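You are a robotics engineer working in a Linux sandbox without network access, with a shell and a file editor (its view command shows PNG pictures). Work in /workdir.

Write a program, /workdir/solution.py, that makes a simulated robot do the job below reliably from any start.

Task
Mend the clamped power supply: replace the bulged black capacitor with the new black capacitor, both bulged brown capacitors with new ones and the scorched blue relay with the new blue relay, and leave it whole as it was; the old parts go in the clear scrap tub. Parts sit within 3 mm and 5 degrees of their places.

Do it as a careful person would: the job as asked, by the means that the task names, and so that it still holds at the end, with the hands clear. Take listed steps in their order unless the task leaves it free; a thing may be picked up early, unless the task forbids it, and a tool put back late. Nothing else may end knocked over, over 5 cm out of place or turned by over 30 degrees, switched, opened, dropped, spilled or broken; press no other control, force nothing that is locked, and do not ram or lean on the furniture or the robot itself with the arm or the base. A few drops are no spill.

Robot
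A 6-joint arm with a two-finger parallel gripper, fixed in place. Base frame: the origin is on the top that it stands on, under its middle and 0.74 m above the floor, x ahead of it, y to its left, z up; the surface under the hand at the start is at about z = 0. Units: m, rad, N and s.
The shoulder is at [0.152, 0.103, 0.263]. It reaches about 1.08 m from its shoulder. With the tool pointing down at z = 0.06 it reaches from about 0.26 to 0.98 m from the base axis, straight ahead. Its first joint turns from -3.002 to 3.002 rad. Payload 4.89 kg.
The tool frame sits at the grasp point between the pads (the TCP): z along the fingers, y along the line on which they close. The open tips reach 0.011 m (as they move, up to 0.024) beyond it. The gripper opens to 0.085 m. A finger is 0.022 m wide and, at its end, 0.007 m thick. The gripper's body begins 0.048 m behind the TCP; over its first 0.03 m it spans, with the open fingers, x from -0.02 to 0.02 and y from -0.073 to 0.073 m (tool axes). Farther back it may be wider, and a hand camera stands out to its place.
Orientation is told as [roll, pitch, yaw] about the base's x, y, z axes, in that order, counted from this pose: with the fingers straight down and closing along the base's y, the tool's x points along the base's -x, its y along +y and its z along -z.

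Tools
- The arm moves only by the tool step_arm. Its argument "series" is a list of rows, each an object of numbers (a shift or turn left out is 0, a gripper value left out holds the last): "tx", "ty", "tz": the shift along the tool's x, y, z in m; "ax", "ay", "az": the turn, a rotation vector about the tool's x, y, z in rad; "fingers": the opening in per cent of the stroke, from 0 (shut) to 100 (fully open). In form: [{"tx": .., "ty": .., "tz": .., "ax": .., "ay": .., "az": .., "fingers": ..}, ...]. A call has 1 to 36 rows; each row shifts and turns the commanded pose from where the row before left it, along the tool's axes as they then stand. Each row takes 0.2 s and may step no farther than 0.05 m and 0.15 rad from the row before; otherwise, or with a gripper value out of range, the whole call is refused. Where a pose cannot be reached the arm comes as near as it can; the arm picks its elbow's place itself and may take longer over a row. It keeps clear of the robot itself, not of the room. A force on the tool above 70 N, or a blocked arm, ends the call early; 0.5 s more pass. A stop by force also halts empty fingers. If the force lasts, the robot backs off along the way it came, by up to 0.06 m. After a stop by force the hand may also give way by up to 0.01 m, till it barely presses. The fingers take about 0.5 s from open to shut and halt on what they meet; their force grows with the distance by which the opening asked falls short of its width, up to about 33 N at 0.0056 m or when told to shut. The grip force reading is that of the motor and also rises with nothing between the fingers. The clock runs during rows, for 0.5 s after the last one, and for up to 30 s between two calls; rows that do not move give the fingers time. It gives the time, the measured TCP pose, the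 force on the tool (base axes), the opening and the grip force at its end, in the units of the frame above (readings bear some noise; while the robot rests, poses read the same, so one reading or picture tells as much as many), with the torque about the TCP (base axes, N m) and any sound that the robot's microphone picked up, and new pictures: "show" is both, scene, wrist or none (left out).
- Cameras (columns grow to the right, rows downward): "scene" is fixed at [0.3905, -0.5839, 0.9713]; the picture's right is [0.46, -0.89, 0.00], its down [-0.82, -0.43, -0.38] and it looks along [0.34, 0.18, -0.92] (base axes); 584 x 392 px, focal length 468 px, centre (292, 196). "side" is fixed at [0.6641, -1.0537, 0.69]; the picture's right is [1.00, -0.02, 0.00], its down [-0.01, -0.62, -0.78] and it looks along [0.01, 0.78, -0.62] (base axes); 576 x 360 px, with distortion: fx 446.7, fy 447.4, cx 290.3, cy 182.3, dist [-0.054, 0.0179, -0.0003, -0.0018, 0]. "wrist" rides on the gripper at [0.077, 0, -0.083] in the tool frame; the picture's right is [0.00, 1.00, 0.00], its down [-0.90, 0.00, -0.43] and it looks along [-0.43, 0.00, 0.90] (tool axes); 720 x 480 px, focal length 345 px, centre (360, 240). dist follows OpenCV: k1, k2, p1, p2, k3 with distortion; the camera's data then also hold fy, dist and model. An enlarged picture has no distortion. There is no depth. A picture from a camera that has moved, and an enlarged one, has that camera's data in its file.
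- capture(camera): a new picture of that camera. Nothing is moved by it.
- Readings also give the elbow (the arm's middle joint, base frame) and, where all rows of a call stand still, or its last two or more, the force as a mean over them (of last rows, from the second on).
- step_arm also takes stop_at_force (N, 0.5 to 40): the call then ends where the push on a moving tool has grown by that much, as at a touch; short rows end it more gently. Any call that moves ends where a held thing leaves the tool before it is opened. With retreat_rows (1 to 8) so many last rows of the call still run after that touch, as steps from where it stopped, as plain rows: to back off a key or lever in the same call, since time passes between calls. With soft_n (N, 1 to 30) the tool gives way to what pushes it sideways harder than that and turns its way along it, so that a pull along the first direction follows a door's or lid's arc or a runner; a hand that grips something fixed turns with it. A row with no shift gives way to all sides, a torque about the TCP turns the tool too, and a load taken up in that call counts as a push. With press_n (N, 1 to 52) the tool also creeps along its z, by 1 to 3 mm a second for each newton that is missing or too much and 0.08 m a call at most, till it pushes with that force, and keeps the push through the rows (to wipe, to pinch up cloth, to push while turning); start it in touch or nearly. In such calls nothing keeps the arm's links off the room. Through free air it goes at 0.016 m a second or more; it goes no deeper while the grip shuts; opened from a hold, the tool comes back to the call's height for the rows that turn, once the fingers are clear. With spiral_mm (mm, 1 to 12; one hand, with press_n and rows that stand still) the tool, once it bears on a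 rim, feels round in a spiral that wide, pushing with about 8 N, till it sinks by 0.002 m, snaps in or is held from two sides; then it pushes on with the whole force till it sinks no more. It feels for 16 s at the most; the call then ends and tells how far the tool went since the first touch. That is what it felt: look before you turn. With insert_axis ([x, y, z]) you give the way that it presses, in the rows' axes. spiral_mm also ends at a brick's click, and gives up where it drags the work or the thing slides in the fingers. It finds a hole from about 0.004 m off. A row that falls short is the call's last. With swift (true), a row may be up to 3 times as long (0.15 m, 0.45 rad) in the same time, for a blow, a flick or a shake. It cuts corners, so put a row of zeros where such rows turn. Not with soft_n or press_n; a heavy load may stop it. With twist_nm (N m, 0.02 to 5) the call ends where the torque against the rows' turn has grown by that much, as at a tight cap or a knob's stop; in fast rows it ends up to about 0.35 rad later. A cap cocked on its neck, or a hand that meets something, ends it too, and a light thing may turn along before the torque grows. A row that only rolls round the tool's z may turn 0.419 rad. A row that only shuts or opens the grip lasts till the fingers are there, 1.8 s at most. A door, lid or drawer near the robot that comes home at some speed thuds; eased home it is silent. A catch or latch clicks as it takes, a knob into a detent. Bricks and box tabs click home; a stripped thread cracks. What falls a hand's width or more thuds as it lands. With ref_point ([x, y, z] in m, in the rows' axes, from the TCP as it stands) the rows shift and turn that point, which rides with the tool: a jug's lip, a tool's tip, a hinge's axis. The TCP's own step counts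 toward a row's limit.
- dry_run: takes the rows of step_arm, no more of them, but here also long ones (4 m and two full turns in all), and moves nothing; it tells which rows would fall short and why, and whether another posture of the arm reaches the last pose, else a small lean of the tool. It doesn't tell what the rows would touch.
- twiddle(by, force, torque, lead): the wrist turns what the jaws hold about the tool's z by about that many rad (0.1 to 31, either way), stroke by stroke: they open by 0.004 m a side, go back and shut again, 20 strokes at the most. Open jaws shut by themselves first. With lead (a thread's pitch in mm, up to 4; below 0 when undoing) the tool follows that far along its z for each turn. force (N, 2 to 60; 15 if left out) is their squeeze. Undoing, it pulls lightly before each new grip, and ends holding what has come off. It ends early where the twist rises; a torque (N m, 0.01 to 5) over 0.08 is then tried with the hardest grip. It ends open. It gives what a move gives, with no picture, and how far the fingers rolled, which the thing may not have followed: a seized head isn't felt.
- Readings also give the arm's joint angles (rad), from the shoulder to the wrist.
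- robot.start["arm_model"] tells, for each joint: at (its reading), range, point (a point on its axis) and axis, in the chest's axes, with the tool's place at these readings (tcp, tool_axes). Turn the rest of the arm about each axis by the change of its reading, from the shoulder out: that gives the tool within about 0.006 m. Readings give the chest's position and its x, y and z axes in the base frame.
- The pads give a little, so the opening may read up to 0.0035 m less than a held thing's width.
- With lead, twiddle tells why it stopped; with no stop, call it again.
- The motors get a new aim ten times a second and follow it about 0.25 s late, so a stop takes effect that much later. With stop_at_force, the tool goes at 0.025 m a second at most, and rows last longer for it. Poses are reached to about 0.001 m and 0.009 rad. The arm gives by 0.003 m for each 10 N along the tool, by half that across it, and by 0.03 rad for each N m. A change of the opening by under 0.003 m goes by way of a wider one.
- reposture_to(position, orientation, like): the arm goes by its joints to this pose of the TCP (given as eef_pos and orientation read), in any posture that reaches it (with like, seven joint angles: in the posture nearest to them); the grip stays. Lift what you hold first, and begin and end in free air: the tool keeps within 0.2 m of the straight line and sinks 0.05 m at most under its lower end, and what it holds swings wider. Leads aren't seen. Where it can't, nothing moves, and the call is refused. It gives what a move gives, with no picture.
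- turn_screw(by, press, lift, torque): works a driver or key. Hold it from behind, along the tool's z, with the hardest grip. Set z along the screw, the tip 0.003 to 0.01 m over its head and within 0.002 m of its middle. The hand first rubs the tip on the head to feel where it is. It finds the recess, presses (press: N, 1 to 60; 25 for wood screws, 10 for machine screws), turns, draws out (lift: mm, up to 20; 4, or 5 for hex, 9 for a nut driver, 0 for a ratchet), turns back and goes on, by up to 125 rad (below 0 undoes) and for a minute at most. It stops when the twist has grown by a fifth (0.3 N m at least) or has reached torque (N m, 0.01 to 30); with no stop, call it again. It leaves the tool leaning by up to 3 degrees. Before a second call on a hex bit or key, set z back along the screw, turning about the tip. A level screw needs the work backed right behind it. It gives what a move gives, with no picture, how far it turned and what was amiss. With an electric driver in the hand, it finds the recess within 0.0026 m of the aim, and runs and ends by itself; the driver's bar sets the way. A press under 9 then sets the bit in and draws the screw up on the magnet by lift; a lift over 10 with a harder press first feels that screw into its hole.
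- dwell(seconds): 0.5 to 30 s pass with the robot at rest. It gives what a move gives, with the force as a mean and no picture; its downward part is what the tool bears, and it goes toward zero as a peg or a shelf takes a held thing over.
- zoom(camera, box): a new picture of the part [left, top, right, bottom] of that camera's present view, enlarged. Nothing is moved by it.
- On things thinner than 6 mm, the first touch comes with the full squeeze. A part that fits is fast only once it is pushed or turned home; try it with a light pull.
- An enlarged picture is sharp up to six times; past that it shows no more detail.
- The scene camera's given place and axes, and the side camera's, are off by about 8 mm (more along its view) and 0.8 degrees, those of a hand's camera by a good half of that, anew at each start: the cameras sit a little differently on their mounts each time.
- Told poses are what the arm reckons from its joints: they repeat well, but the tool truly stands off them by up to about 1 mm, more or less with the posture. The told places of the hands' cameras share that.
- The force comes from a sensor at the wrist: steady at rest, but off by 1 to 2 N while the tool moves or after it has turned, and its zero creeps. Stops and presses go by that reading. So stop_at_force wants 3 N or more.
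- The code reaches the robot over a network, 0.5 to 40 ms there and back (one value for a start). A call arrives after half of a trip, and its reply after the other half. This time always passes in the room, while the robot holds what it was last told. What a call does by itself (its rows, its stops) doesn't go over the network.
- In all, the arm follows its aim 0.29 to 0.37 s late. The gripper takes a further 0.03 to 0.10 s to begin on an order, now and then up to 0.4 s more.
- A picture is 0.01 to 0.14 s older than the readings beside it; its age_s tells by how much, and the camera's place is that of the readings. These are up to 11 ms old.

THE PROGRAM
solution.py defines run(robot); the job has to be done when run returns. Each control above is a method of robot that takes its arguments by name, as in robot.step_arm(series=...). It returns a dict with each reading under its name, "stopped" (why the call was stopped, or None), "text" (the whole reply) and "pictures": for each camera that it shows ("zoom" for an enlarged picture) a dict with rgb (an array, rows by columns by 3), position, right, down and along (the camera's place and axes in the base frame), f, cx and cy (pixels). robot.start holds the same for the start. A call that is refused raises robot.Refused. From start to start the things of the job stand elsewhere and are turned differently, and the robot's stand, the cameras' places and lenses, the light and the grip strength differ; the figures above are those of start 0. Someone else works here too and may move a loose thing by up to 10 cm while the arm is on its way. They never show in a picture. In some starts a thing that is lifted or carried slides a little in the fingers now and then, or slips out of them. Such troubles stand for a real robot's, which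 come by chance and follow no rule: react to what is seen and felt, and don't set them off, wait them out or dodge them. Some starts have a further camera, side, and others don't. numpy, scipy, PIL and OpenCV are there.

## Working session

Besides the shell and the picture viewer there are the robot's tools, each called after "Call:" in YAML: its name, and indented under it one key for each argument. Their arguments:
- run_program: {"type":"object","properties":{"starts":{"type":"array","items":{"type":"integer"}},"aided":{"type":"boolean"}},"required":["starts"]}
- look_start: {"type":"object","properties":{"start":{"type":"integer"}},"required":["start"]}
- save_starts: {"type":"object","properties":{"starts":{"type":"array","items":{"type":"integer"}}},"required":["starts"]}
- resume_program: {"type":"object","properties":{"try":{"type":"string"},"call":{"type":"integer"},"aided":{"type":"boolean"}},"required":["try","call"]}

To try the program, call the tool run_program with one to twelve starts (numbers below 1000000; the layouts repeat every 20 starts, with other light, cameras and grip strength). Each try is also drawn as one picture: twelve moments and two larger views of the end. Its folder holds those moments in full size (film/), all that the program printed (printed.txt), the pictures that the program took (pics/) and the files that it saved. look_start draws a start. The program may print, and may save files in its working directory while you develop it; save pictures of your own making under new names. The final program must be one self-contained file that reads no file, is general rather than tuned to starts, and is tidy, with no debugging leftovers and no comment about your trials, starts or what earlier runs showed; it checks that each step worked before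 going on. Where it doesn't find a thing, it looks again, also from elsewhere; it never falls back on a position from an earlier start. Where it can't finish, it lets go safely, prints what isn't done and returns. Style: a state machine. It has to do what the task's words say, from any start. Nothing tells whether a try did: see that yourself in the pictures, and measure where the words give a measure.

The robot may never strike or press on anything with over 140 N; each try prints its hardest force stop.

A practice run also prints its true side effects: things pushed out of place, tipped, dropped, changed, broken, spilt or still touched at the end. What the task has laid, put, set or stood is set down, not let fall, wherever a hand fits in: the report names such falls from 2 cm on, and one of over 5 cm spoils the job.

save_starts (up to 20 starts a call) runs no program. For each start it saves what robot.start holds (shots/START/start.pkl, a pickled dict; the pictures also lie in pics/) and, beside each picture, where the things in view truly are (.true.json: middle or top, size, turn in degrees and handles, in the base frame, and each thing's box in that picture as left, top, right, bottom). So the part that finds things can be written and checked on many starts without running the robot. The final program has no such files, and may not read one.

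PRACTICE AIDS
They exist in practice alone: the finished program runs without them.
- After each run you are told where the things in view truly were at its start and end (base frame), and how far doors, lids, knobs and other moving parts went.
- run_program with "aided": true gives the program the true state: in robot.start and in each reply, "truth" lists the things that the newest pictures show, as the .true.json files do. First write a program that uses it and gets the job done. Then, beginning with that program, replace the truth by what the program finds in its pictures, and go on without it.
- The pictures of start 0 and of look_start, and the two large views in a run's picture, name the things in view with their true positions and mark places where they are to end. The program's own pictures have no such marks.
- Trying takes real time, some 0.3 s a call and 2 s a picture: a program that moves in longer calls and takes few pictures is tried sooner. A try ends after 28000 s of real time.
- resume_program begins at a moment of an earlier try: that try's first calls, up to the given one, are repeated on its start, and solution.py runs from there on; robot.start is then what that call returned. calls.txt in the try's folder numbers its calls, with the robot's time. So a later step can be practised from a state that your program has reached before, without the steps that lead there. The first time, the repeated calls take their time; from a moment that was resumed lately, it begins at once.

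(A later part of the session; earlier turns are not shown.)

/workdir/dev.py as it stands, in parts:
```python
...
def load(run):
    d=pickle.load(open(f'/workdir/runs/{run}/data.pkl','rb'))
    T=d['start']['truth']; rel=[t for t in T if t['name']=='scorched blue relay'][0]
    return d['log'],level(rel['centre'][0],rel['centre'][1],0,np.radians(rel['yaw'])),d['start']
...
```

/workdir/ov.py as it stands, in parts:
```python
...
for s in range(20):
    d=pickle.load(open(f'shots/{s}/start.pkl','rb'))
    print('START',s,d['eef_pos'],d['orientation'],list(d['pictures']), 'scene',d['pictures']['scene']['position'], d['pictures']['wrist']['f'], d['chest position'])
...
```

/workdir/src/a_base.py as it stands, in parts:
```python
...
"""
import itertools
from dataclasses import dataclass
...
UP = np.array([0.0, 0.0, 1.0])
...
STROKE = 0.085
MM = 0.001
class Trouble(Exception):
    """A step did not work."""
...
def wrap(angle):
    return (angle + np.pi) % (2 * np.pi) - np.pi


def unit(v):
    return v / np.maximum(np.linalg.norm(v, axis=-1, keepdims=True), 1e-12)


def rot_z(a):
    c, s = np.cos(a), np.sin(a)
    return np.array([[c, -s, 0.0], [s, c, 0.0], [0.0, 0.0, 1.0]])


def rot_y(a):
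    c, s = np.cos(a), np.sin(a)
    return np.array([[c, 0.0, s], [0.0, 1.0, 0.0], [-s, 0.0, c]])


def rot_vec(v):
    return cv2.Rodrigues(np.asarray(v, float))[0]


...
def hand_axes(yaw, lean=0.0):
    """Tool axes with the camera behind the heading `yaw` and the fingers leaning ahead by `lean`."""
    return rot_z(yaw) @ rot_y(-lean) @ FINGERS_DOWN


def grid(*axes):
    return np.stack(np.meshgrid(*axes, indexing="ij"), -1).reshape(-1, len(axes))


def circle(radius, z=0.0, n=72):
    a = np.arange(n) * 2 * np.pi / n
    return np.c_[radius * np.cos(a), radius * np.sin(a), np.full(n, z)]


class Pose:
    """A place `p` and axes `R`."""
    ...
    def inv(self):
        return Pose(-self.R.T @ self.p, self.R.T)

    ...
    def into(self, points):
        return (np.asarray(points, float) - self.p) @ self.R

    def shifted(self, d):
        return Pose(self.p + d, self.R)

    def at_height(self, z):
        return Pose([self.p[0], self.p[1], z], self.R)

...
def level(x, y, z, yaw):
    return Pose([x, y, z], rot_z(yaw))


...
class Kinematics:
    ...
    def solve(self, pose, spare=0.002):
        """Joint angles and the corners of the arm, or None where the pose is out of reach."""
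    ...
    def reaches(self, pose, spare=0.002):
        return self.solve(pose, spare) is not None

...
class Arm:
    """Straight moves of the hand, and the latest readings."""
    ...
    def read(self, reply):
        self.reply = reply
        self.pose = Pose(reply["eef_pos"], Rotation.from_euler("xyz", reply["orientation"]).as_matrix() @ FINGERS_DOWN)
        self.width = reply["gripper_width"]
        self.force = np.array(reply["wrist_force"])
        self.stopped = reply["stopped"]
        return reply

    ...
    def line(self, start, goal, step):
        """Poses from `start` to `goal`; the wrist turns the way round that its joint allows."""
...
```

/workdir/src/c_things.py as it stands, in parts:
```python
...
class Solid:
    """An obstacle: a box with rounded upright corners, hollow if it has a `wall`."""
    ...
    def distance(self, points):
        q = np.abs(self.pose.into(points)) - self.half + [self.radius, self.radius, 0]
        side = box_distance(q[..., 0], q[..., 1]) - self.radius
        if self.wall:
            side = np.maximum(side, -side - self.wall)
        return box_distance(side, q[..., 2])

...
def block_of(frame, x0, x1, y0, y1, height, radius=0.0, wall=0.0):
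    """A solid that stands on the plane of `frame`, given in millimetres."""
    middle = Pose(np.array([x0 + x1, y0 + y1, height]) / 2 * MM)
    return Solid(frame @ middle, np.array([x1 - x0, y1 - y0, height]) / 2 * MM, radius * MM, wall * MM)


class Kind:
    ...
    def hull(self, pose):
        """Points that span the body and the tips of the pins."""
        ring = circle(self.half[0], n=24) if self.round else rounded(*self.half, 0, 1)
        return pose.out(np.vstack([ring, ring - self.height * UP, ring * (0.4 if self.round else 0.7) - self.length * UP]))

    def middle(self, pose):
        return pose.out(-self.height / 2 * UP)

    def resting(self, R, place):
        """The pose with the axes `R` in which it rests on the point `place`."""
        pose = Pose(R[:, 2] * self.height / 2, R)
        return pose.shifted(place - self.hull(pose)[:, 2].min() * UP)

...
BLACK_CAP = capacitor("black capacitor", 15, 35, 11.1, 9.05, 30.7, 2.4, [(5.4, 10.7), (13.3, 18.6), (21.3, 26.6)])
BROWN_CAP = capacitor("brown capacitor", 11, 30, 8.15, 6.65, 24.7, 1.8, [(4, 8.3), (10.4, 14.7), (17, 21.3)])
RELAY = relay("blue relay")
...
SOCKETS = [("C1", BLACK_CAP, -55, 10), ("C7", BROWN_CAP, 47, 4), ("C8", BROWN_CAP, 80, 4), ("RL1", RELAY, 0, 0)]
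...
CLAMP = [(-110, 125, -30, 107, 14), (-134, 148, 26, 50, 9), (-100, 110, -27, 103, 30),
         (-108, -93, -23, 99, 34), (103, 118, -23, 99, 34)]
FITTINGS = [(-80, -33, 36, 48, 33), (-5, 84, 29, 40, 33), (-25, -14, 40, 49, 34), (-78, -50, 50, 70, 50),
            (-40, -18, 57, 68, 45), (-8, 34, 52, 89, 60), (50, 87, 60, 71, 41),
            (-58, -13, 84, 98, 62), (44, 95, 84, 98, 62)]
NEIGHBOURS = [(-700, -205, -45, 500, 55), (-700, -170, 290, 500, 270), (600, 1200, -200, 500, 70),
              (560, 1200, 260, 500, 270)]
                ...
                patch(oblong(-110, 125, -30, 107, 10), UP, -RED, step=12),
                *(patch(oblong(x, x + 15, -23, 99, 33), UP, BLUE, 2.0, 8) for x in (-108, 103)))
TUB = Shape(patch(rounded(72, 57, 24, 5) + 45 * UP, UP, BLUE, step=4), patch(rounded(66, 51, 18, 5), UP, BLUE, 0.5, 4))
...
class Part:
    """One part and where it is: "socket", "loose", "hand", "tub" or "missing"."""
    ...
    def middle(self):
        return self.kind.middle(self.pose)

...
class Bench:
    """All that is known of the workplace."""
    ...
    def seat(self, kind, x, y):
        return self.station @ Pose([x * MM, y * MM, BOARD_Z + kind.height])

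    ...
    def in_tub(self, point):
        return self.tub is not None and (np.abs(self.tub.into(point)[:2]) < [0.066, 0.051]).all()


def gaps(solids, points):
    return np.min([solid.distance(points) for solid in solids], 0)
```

View /workdir/pics/a.png

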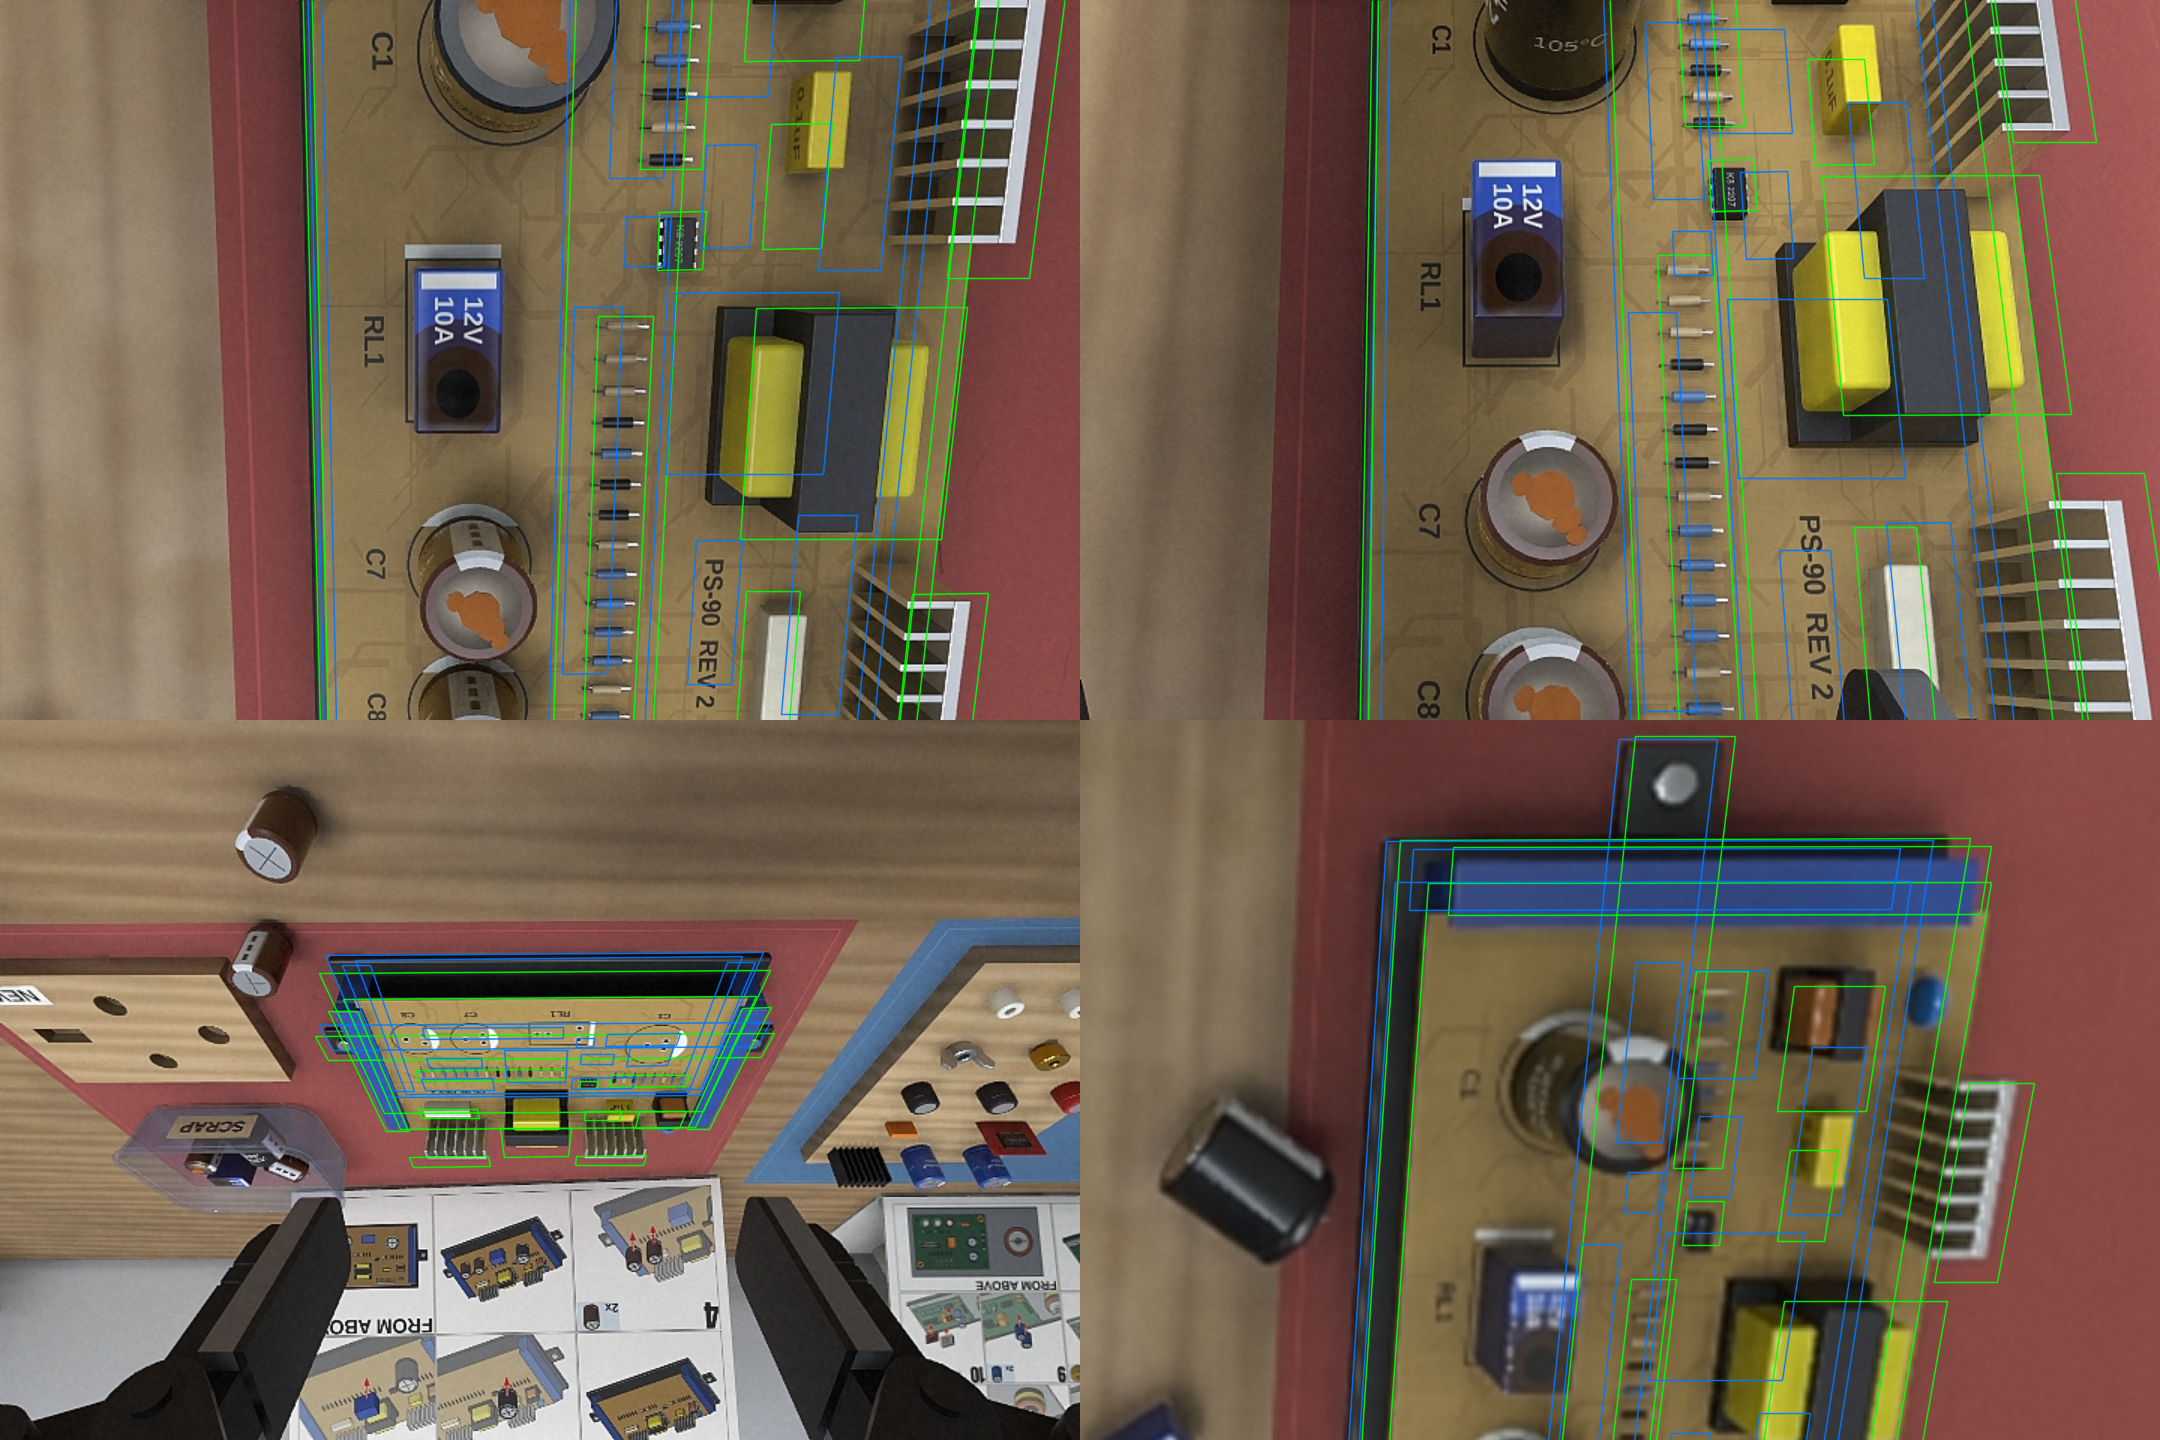

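```bash
cd /workdir; python - <<'E'
s=open('src/c_things.py').read()
a=s.index('FITTINGS = '); b=s.index('NEIGHBOURS')
s=s[:a]+'''FITTINGS = [(-80, -33, 36, 48, 33), (-5, 84, 29, 40, 33), (-25, -14, 40, 49, 34), (-82, -59, 52, 74, 49),
            (-50, -30, 61, 70, 45), (-82, -70, 82, 91, 43), (-8, 34, 52, 88, 60), (52, 88, 62, 71, 40),
            (-58, -17, 82, 97, 62), (46, 91, 82, 97, 62)]
'''+s[b:]
s=s.replace("(-108, -93, -23, 99, 34), (103, 118, -23, 99, 34)]","(-107, -91, -23, 99, 34), (103, 119, -23, 99, 34)]").replace("for x in (-108, 103)","for x in (-106.5, 103.5)")
open('src/c_things.py','w').write(s)
E
cat > src/d_plan.py <<'E'


# ---------------------------------------------------------------------------- planning

FINGER = np.array([(0, 37), (0, 0), (7.5, 0), (13.5, 8), (16, 30), (32, 43), (34, 56)]) * MM
CAMERAS = [(38, 92, -16, 16, -125, -72), (-62, -37, -20, 20, -130, -72)]
HOVER = 45 * MM
SNUG, ROOMY = 2.5 * MM, 6 * MM


def tip_reach(width):
    return 0.024 - 0.013 * (width / STROKE) ** 2


def finger_points(width, side, profile):
    """Points of one finger in the tool frame; `profile` holds (outward, back from the tip)."""
    y, z = side * (width / 2 + profile[:, 0]), tip_reach(width) - profile[:, 1]
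    return np.vstack([np.c_[np.full(len(y), x), y, z] for x in np.linspace(-11, 11, 5) * MM])


@functools.lru_cache(maxsize=64)
def hand_points(width):
    """Points on the hand in the tool frame, and the berth that each is given."""
    profile = np.vstack([np.linspace(a, b, 2 + int(np.linalg.norm(b - a) / 0.005)) for a, b in zip(FINGER, FINGER[1:])])
    fingers = np.vstack([finger_points(width, side, profile) for side in (1, -1)])
    body = [grid([-20, 0, 20], np.linspace(-70, 70, 11), [-48, -63, -78])]
    body += [circle(40, z, 16) for z in range(-75, -200, -25)]
    body += [grid(*(np.linspace(box[i], box[i + 1], 4) for i in (0, 2, 4))) for box in CAMERAS]
    body = np.vstack(body) * MM
    return np.vstack([fingers, body]), np.r_[np.zeros(len(fingers)), np.full(len(body), 4 * MM)]


def jaw_axes(closing, lean):
    """Tool axes that close along `closing` and point down as well as they can, then lean ahead."""
    z = unit(closing[2] * closing - UP)
    return np.c_[np.cross(closing, z), closing, z] @ rot_y(-lean)


@dataclass
class Grasp:
    """A hold on a part: the tool in the part's frame, the width held and the play on each side."""
    tool: Pose
    width: float
    play: float
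    lean: float

    @property
    def open(self):
        return self.width + 2 * self.play


def cheapest(options, judge):
    """The best of (cost, choice); `judge` adds a further cost, or rules a choice out with None."""
    best, least = None, np.inf
    for cost, choice in sorted(options, key=lambda option: option[0]):
        if cost >= least:
            break
        more = judge(choice)
        if more is not None and cost + more < least:
            best, least = choice, cost + more
    return best


class Planner:
    """Chooses grasps, places and paths that are in reach and keep clear of what is on the bench."""

    def __init__(self, arm, bench):
        self.arm, self.kinematics, self.bench = arm, arm.kinematics, bench
        self.foot = Solid(Pose([*self.kinematics.foot[:2], 0.0]), [0.15, 0.15, 0.3], 0.15)

    def clearance(self, tool, width, solids, load=None, spare=0.008):
        """The least gap around hand, wrist and load; below zero where the pose is out of reach."""
        solution = self.kinematics.solve(tool, spare)
        if solution is None:
            return -1.0
        elbow, inner, _, outer = solution[1]
        arm = np.vstack([np.linspace(inner, elbow, 8)[:4], np.linspace(inner, outer, 4)])
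        points, berth = hand_points(round(width, 3))
        points, berth = np.vstack([tool.out(points), arm]), np.r_[berth, np.full(len(arm), 0.065)]
        if load is not None:
            points, berth = np.vstack([points, tool.out(load)]), np.r_[berth, np.zeros(len(load))]
        low = (points[:, 2] - berth).min()
        near = [s for s in solids if s.pose.p[2] + s.half[2] > low - 0.03] + [self.foot]
        return min(low - self.bench.station.p[2], (gaps(near, points) - berth).min())

    def risk(self, tool, width, solids):
        """The cost of going straight down to this pose, or None if the hand cannot."""
        if not self.kinematics.reaches(tool.shifted(HOVER * UP), 0.004):
            return None
        gap = self.clearance(tool, width, solids)
        return None if gap < 0.6 * MM else 0.25 * max(0.0, 4 - gap / MM)

    def route(self, goal, width, solids, load):
        """Poses through which the hand gets to `goal`: up, across and down."""
        start = self.arm.pose
        home = Pose(self.bench.station.out([0.03, -0.08, 0.2]), hand_axes(self.bench.station.yaw))
        for via in ([], [home]):
            for height in (0.0, 0.11, 0.135, 0.17, 0.23, 0.32):
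                path = [pose.at_height(max(pose.p[2], height)) for pose in [start] + via + [goal]]
                if all(self.passes(a, b, width, solids, load) for a, b in zip(path, path[1:])):
                    return path + [goal]
        raise Trouble("no free path for the hand")

    def passes(self, start, goal, width, solids, load):
        poses = [start] + self.arm.line(start, goal, 0.02)
        if any(self.clearance(pose, width, solids, load, 0.001) < 8 * MM for pose in poses):
            return False
        joints = [self.kinematics.solve(pose, 0.001)[0] for pose in poses]
        return np.abs(np.diff(joints, axis=0)).max() < 0.6

    def viewpoint(self, target, toward, distance, mount, width, load=None, centred=0.3):
        """A pose from which the camera sees `target`, from the direction `toward` if it can."""
        solids, now = self.bench.solids(), self.arm.pose
        inward = unit((self.kinematics.foot - target) * [1, 1, 0])
        options = []
        for bend, farther in itertools.product((0.0, 0.25, 0.5, 0.8, 1.2), (0.0, 0.06)):
            eye = target + (distance + farther) * unit(unit(toward) + bend * inward)
            for turn, lean in itertools.product(np.arange(-6, 6) * np.pi / 6, np.arange(-0.7, 0.7, 0.15)):
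                R = hand_axes(self.bench.station.yaw + turn, lean)
                x, y, z = (R @ mount.R).T @ unit(target - eye)
                if abs(x) < 0.55 * z and -0.35 * z < y < 0.02 * z:
                    swing = abs(wrap(self.bench.station.yaw + turn - now.yaw)) + 0.3 * abs(turn)
                    cost = 4 * bend + 5 * farther + 0.2 * swing + centred * np.hypot(x, y + 0.15) / z
                    options.append((cost, Pose(eye - R @ mount.p, R)))
        return cheapest(options, lambda tool: 0.0 if self.clearance(tool, width, solids, load) > 15 * MM else None)

    def grasps(self, part):
        """All ways to take hold of the part, each with its cost."""
        kind, R = part.kind, part.pose.R
        standing = abs(R[2, 2]) > 0.9
        if kind.round and standing:
            closings = [(R @ rot_z(a)[:, 1], 2 * kind.half[0], 0.3 * abs(a)) for a in np.arange(-12, 12) * np.pi / 12]
        else:
            across = [(unit(np.cross(R[:, 2], UP)), 2 * kind.half[0], 0.0)] if kind.round else \
                     [(R[:, 1], 2 * kind.half[1], 0.0), (R[:, 0], 2 * kind.half[0], 0.8)]
            closings = [(side * way, width, cost + 0.2 * (side < 0))
                        for way, width, cost in across + [(R[:, 2], kind.length, 2.0)] if abs(way[2]) < 0.6
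                        for side in (1, -1)]
        for way, width, cost in closings:
            if width == kind.length:
                holds = [(kind.length / 2, past, 0.0) for past in (9 * MM, 6 * MM)]
            elif part.upright:
                holds = [(kind.height - 16 * MM, 10 * MM, 0.0), (4 * MM, 10 * MM, 0.7)]
            else:
                holds = [(share * kind.height, past * MM, 0.06 * (10 - past) + 0.5 - share)
                         for share in (0.3, 0.5) for past in (10, 6, 3, 0)]
            for lean, (depth, past, more) in itertools.product(np.radians(LEANS), holds):
                if past + 11 * MM * abs(np.sin(lean)) < 3 * MM:
                    continue
                axes = jaw_axes(way, lean)
                tool = Pose(part.pose.out(-depth * UP) - (tip_reach(width) - past) * axes[:, 2], axes)
                for play in (ROOMY, SNUG):
                    yield cost + more + 1.5 * abs(lean) + 0.3 * (play == SNUG), \
                        Grasp(part.pose.inv() @ tool, width, play, lean)

    def grasp(self, part, seat):
        """The best grasp, and whether it lets the part go straight into `seat`."""
        solids = self.bench.solids(without=part)
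        options = list(self.grasps(part))

        def picking(grasp):
            return self.risk(part.pose @ grasp.tool, grasp.open, solids)

        def seating(grasp):
            risks = picking(grasp), self.risk(seat @ grasp.tool, grasp.width + 2 * SNUG, solids)
            return None if None in risks else sum(risks)

        def staging(grasp):
            risk = picking(grasp)
            pose = None if risk is None else self.stage(part, grasp.tool, grasp.open)
            return None if pose is None else risk + 10 * (1 - pose.R[2, 2])

        if part.old:
            return cheapest(options, picking), False
        direct = part.upright and cheapest([o for o in options if abs(o[1].lean) < 0.3], seating)
        return (direct, True) if direct else (cheapest(options, staging), False)

    def free_places(self, part):
        """Open places on the bench in front of the board, the handiest first."""
        station = self.bench.station
        places = station.out(grid(np.arange(-100, 320, 30), np.arange(-250, -100, 30), [0]) * MM)
        room = gaps(self.bench.solids(without=part) + self.bench.strangers, places + 5 * MM * UP)
        span = np.linalg.norm((places - self.kinematics.foot)[:, :2], axis=1)
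        cost = np.abs(span - 0.62) + np.linalg.norm(places - station.p, axis=1) - 4 * np.minimum(room, 0.09)
        return [places[i] for i in np.argsort(cost) if room[i] > 0.045]

    def stage(self, part, hold, width):
        """Where to set the part down in the open, as near to upright as this hold allows."""
        solids, R = self.bench.solids(without=part), part.pose.R
        if part.kind.round and abs(R[2, 2]) < 0.9:
            down = unit(UP - R[2, 2] * R[:, 2])
        else:
            down = R[:, np.abs(R[2]).argmax()] * np.sign(R[2, np.abs(R[2]).argmax()])
        flat = rot_vec(unit(np.cross(down, UP)) * np.arccos(min(down[2], 1.0))) @ R
        attitudes = [rot_vec(flat @ hold.R[:, 1] * k * np.pi / 2) @ flat for k in (0, 1, -1)]
        for attitude in sorted(attitudes, key=lambda A: -round(A[2, 2])):
            if (attitude @ hold.R)[2, 2] > -0.4:
                continue
            heading = Pose(R=attitude if attitude[2, 2] > 0.9 else attitude @ hold.R).yaw
            for place in self.free_places(part)[:12:4]:
                for turn in sorted(np.arange(-5, 7) * np.pi / 6, key=abs):
                    pose = part.kind.resting(rot_z(self.bench.station.yaw + turn - heading) @ attitude, place)
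                    if self.risk(pose @ hold, width, solids) is not None:
                        return pose
        return None

    def scrap_place(self, part, hold, width, tried):
        """Where to set the part down in the tub."""
        bench, kind = self.bench, part.kind
        solids = bench.solids(without=part)
        others = [other.middle for other in bench.parts if other.where == "tub" and bench.in_tub(other.middle)] + tried
        options = []
        for turn, lean in itertools.product((0, 1, -1), (0.0, 0.2, 0.4, 0.6)):
            R = hand_axes(bench.tub.yaw + turn * np.pi / 2, lean) @ hold.R.T
            for x, y in grid(np.arange(-42, 43, 7), np.arange(-28, 29, 7)) * MM:
                pose = kind.resting(R, bench.tub.out([x, y, 4 * MM]))
                room = min([0.055] + [np.linalg.norm((kind.middle(pose) - p)[:2]) for p in others])
                options.append((0.3 * abs(turn) + 2 * lean + 60 * (0.055 - room) - 2 * np.hypot(x, y), pose))

        def judge(pose):
            wall = block_of(bench.tub, -64, 64, -49, 49, 200, 16)
            if wall.distance(kind.hull(pose) + 0.02 * UP).max() > -5 * MM:
                return None
            return self.risk(pose @ hold, width + 4 * MM, solids)

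        return cheapest(options, judge)
E
sed -i 's/^HOVER = 45 \* MM/LEANS = (0, 15, -15, 25, -25, 35, -35, 45, -45, 55, -55)\nHOVER = 45 * MM/' src/d_plan.py
sed -i 's/^import itertools/import functools\nimport itertools/' src/a_base.py
cat > t9.py <<'E'
from dev import *
K={'black':BLACK_CAP,'brown':BROWN_CAP,'blue':RELAY}
class R0:
    def __init__(s,st): s.start=st
def truth_bench(s):
    T={}
    for f in glob.glob(f'shots/{s}/pics/*.true.json'):
        for t in json.load(open(f))['things']: T[(t['name'],tuple(t.get('centre',t.get('top'))))]=t
    T=list(T.values()); rel=[t for t in T if t['name']=='scorched blue relay'][0]
    S=level(*rel['centre'][:2],0,np.radians(rel['yaw'])); B=Bench(S)
    t=[t for t in T if t['name']=='tub'][0]; B.tub=level(*t['top'][:2],0,np.radians(t['yaw'])); B.block=S@level(.25,.018,0,0); B.card=S@level(.1,.265,0,0)
    B.parts=[Part(k,True,'socket',B.seat(k,x,y)) for _,k,x,y in SOCKETS]
    for t in T:
        if t['name'].startswith('new') and 'block' not in t['name']:
            k=K[t['name'].split()[1]]; R=rot_z(np.radians(t['yaw']))
            if t['tilt']: R=R@rot_y(-np.pi/2)
            P=k.resting(R,np.r_[t['centre'][:2],0]); 
            if t['tilt']: P=P.shifted(R[:,2]*0.003)
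            B.parts.append(Part(k,False,'loose',P))
    return B
if __name__=='__main__':
  for s in [int(a) for a in sys.argv[1:]] or range(20):
    B=truth_bench(s); arm=Arm(R0(pickle.load(open(f'shots/{s}/start.pkl','rb')))); P=Planner(arm,B)
    out=f'{s}: '
    new=sorted([p for p in B.parts if not p.old],key=lambda p:[BLACK_CAP,BROWN_CAP,RELAY].index(p.kind))
    for (n,k,x,y),old,part in zip(SOCKETS,B.parts,new):
        t0=time.time(); seat=B.seat(k,x,y)
        g,_=P.grasp(old,seat); sp=P.scrap_place(old,g.tool,g.width+2*SNUG,[])
        if sp is None: out+=' NOSCRAP'
        else: old.pose=sp; old.where='tub'; out+=f' [{np.round(B.tub.into(old.middle)[:2]*1e3)} {np.degrees(np.arccos(min(1,sp.R[2,2]))):.0f}]'
        for it in range(4):
            g,d=P.grasp(part,seat)
            if g is None: out+=f' {n} NONE'; break
            gap=P.clearance(part.pose@g.tool,g.open,B.solids(part))
            if d and it==0 and g.lean==0 and gap>0.004 and g.width<0.031 and g.tool.R[1,1]>0.99: out+=f' {n} ok'; break
            out+=f' {n} {"D" if d else "R"}(w{g.width*1e3:.0f} lean{np.degrees(g.lean):.0f} yaw{np.degrees(wrap((part.pose@g.tool).yaw-B.station.yaw)):.0f} gap{gap*1e3:.1f})'
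            if d: break
            part.pose=P.stage(part,g.tool,g.open); out+=f'->up{part.pose.R[2,2]:.0f}'
        part.pose=seat; part.where='socket'; out+=f' {time.time()-t0:.0f}s'
    print(out,flush=True)
E
python t9.py
```

```text
0:  [[-42.  -7.] 0] C1 ok 0s [[42. -7.] 0] C7 ok 0s [[ 0. 28.] 0] C8 D(w22 lean0 yaw164 gap8.3) 0s [[ -0. -14.] 0] RL1 ok 0s
1:  [[-42.  -7.] 0] C1 ok 0s [[42. -7.] 0] C7 R(w22 lean0 yaw-70 gap5.2)->up1 C7 D(w22 lean0 yaw0 gap13.2) 1s [[ 0. 28.] 0] C8 ok 0s [[ -0. -14.] 0] RL1 ok 0s
2:  [[-42.  -7.] 0] C1 ok 0s [[42. -7.] 0] C7 ok 0s [[ 0. 28.] 0] C8 ok 0s [[ -0. -14.] 0] RL1 ok 0s
3:  [[-42.  -7.] 0] C1 R(w30 lean-15 yaw-35 gap1.7)->up0 C1 R(w30 lean25 yaw0 gap6.3)->up1 C1 D(w30 lean0 yaw0 gap13.6) 1s [[42. -7.] 0] C7 D(w22 lean0 yaw171 gap13.2) 0s [[ 0. 28.] 0] C8 ok 0s [[ -0. -14.] 0] RL1 ok 0s
4:  [[-42.  -7.] 0] C1 D(w30 lean0 yaw-22 gap5.5) 0s [[42. -7.] 0] C7 ok 0s [[ 0. 28.] 0] C8 D(w22 lean0 yaw-89 gap4.7) 0s [[ -0. -14.] 0] RL1 ok 0s
5:  [[-42.  -7.] 0] C1 D(w30 lean0 yaw-84 gap8.4) 0s [[42. -7.] 0] C7 ok 0s [[ 0. 28.] 0] C8 ok 0s [[ -0. -14.] 0] RL1 D(w30 lean0 yaw89 gap12.6) 0s
6:  [[-42.  -7.] 0] C1 ok 0s [[42. -7.] 0] C7 ok 0s [[ 0. 28.] 0] C8 R(w22 lean25 yaw105 gap7.4)->up1 C8 D(w22 lean0 yaw-30 gap13.2) 1s [[ -0. -14.] 0] RL1 ok 0s
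7:  [[-42.  -7.] 0] C1 NONE 1s [[42. -7.] 0] C7 D(w22 lean15 yaw135 gap2.4) 1s [[ 0. 28.] 0] C8 D(w22 lean15 yaw73 gap6.1) 0s [[ -0. -14.] 0] RL1 ok 0s
8:  [[-42.  -7.] 0] C1 ok 0s [[14. -7.] 0] C7 R(w22 lean-35 yaw159 gap7.6)->up1 C7 D(w22 lean0 yaw0 gap13.2) 1s [[-14.  28.] 0] C8 ok 0s [[-14. -14.] 0] RL1 ok 0s
9:  [[-42.  -7.] 0] C1 ok 0s [[42. -7.] 0] C7 ok 0s [[ 0. 28.] 0] C8 D(w22 lean15 yaw51 gap10.7) 0s [[ -0. -14.] 0] RL1 ok 0s
10:  [[-42.  -7.] 0] C1 ok 0s [[ 14. -14.] 0] C7 R(w22 lean35 yaw28 gap8.5)->up1 C7 D(w22 lean0 yaw0 gap13.2) 1s [[-7. 28.] 0] C8 R(w22 lean-25 yaw61 gap1.5)->up0 C8 R(w22 lean25 yaw0 gap7.4)->up1 C8 D(w22 lean0 yaw-30 gap13.2) 2s [[-14. -14.] 0] RL1 ok 0s
11:  [[-42.  -7.] 0] C1 D(w30 lean15 yaw-19 gap11.0) 0s [[42. -7.] 0] C7 ok 0s [[ 0. 28.] 0] C8 ok 0s [[ -0. -14.] 0] RL1 D(w16 lean15 yaw9 gap9.4) 0s
12:  [[-42.  -7.] 0] C1 ok 0s [[ 14. -14.] 0] C7 ok 0s [[-7. 28.] 0] C8 ok 0s [[-14. -14.] 0] RL1 D(w16 lean0 yaw-137 gap2.0) 0s
13:  [[-42.  -7.] 0] C1 R(w30 lean-45 yaw-157 gap2.3)->up1 C1 D(w30 lean0 yaw0 gap13.6) 1s [[14. -7.] 0] C7 ok 0s [[-14.  28.] 0] C8 R(w22 lean-15 yaw-133 gap8.8)->up1 C8 D(w22 lean0 yaw0 gap13.2) 1s [[-14. -14.] 0] RL1 ok 0s
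14:  [[-42.  -7.] 0] C1 R(w41 lean0 yaw85 gap2.6)->up0 C1 R(w30 lean25 yaw-90 gap4.3)->up1 C1 D(w30 lean0 yaw-30 gap13.6) 1s [[42. -7.] 0] C7 ok 0s [[-0. 28.] 0] C8 ok 0s [[ -0. -14.] 0] RL1 ok 0s
15:  [[-42.  -7.] 0] C1 R(w30 lean0 yaw100 gap2.0)->up0 C1 R(w30 lean25 yaw0 gap6.3)->up1 C1 D(w30 lean0 yaw-30 gap13.6) 1s [[ 14. -14.] 0] C7 ok 0s [[-7. 28.] 0] C8 D(w22 lean15 yaw32 gap18.7) 1s [[-14. -14.] 0] RL1 ok 0s
16:  [[-42.  -7.] 0] C1 ok 0s [[42. -7.] 0] C7 ok 0s [[ 0. 28.] 0] C8 ok 0s [[ -0. -14.] 0] RL1 ok 0s
17:  [[-42.  -7.] 0] C1 ok 0s [[42. -7.] 0] C7 R(w22 lean25 yaw47 gap9.4)->up1 C7 D(w22 lean0 yaw0 gap13.2) 1s [[ 0. 28.] 0] C8 ok 0s [[ -0. -14.] 0] RL1 ok 0s
18:  [[-42.  -7.] 0] C1 R(w30 lean25 yaw-170 gap1.8)->up1 C1 D(w30 lean0 yaw-60 gap13.6) 1s [[42. -7.] 0] C7 ok 0s [[ 0. 28.] 0] C8 ok 0s [[ -0. -14.] 0] RL1 ok 0s
19:  [[-42.  -7.] 0] C1 ok 0s [[42. -7.] 0] C7 ok 0s [[ 0. 28.] 0] C8 ok 0s [[ -0. -14.] 0] RL1 ok 0s
```

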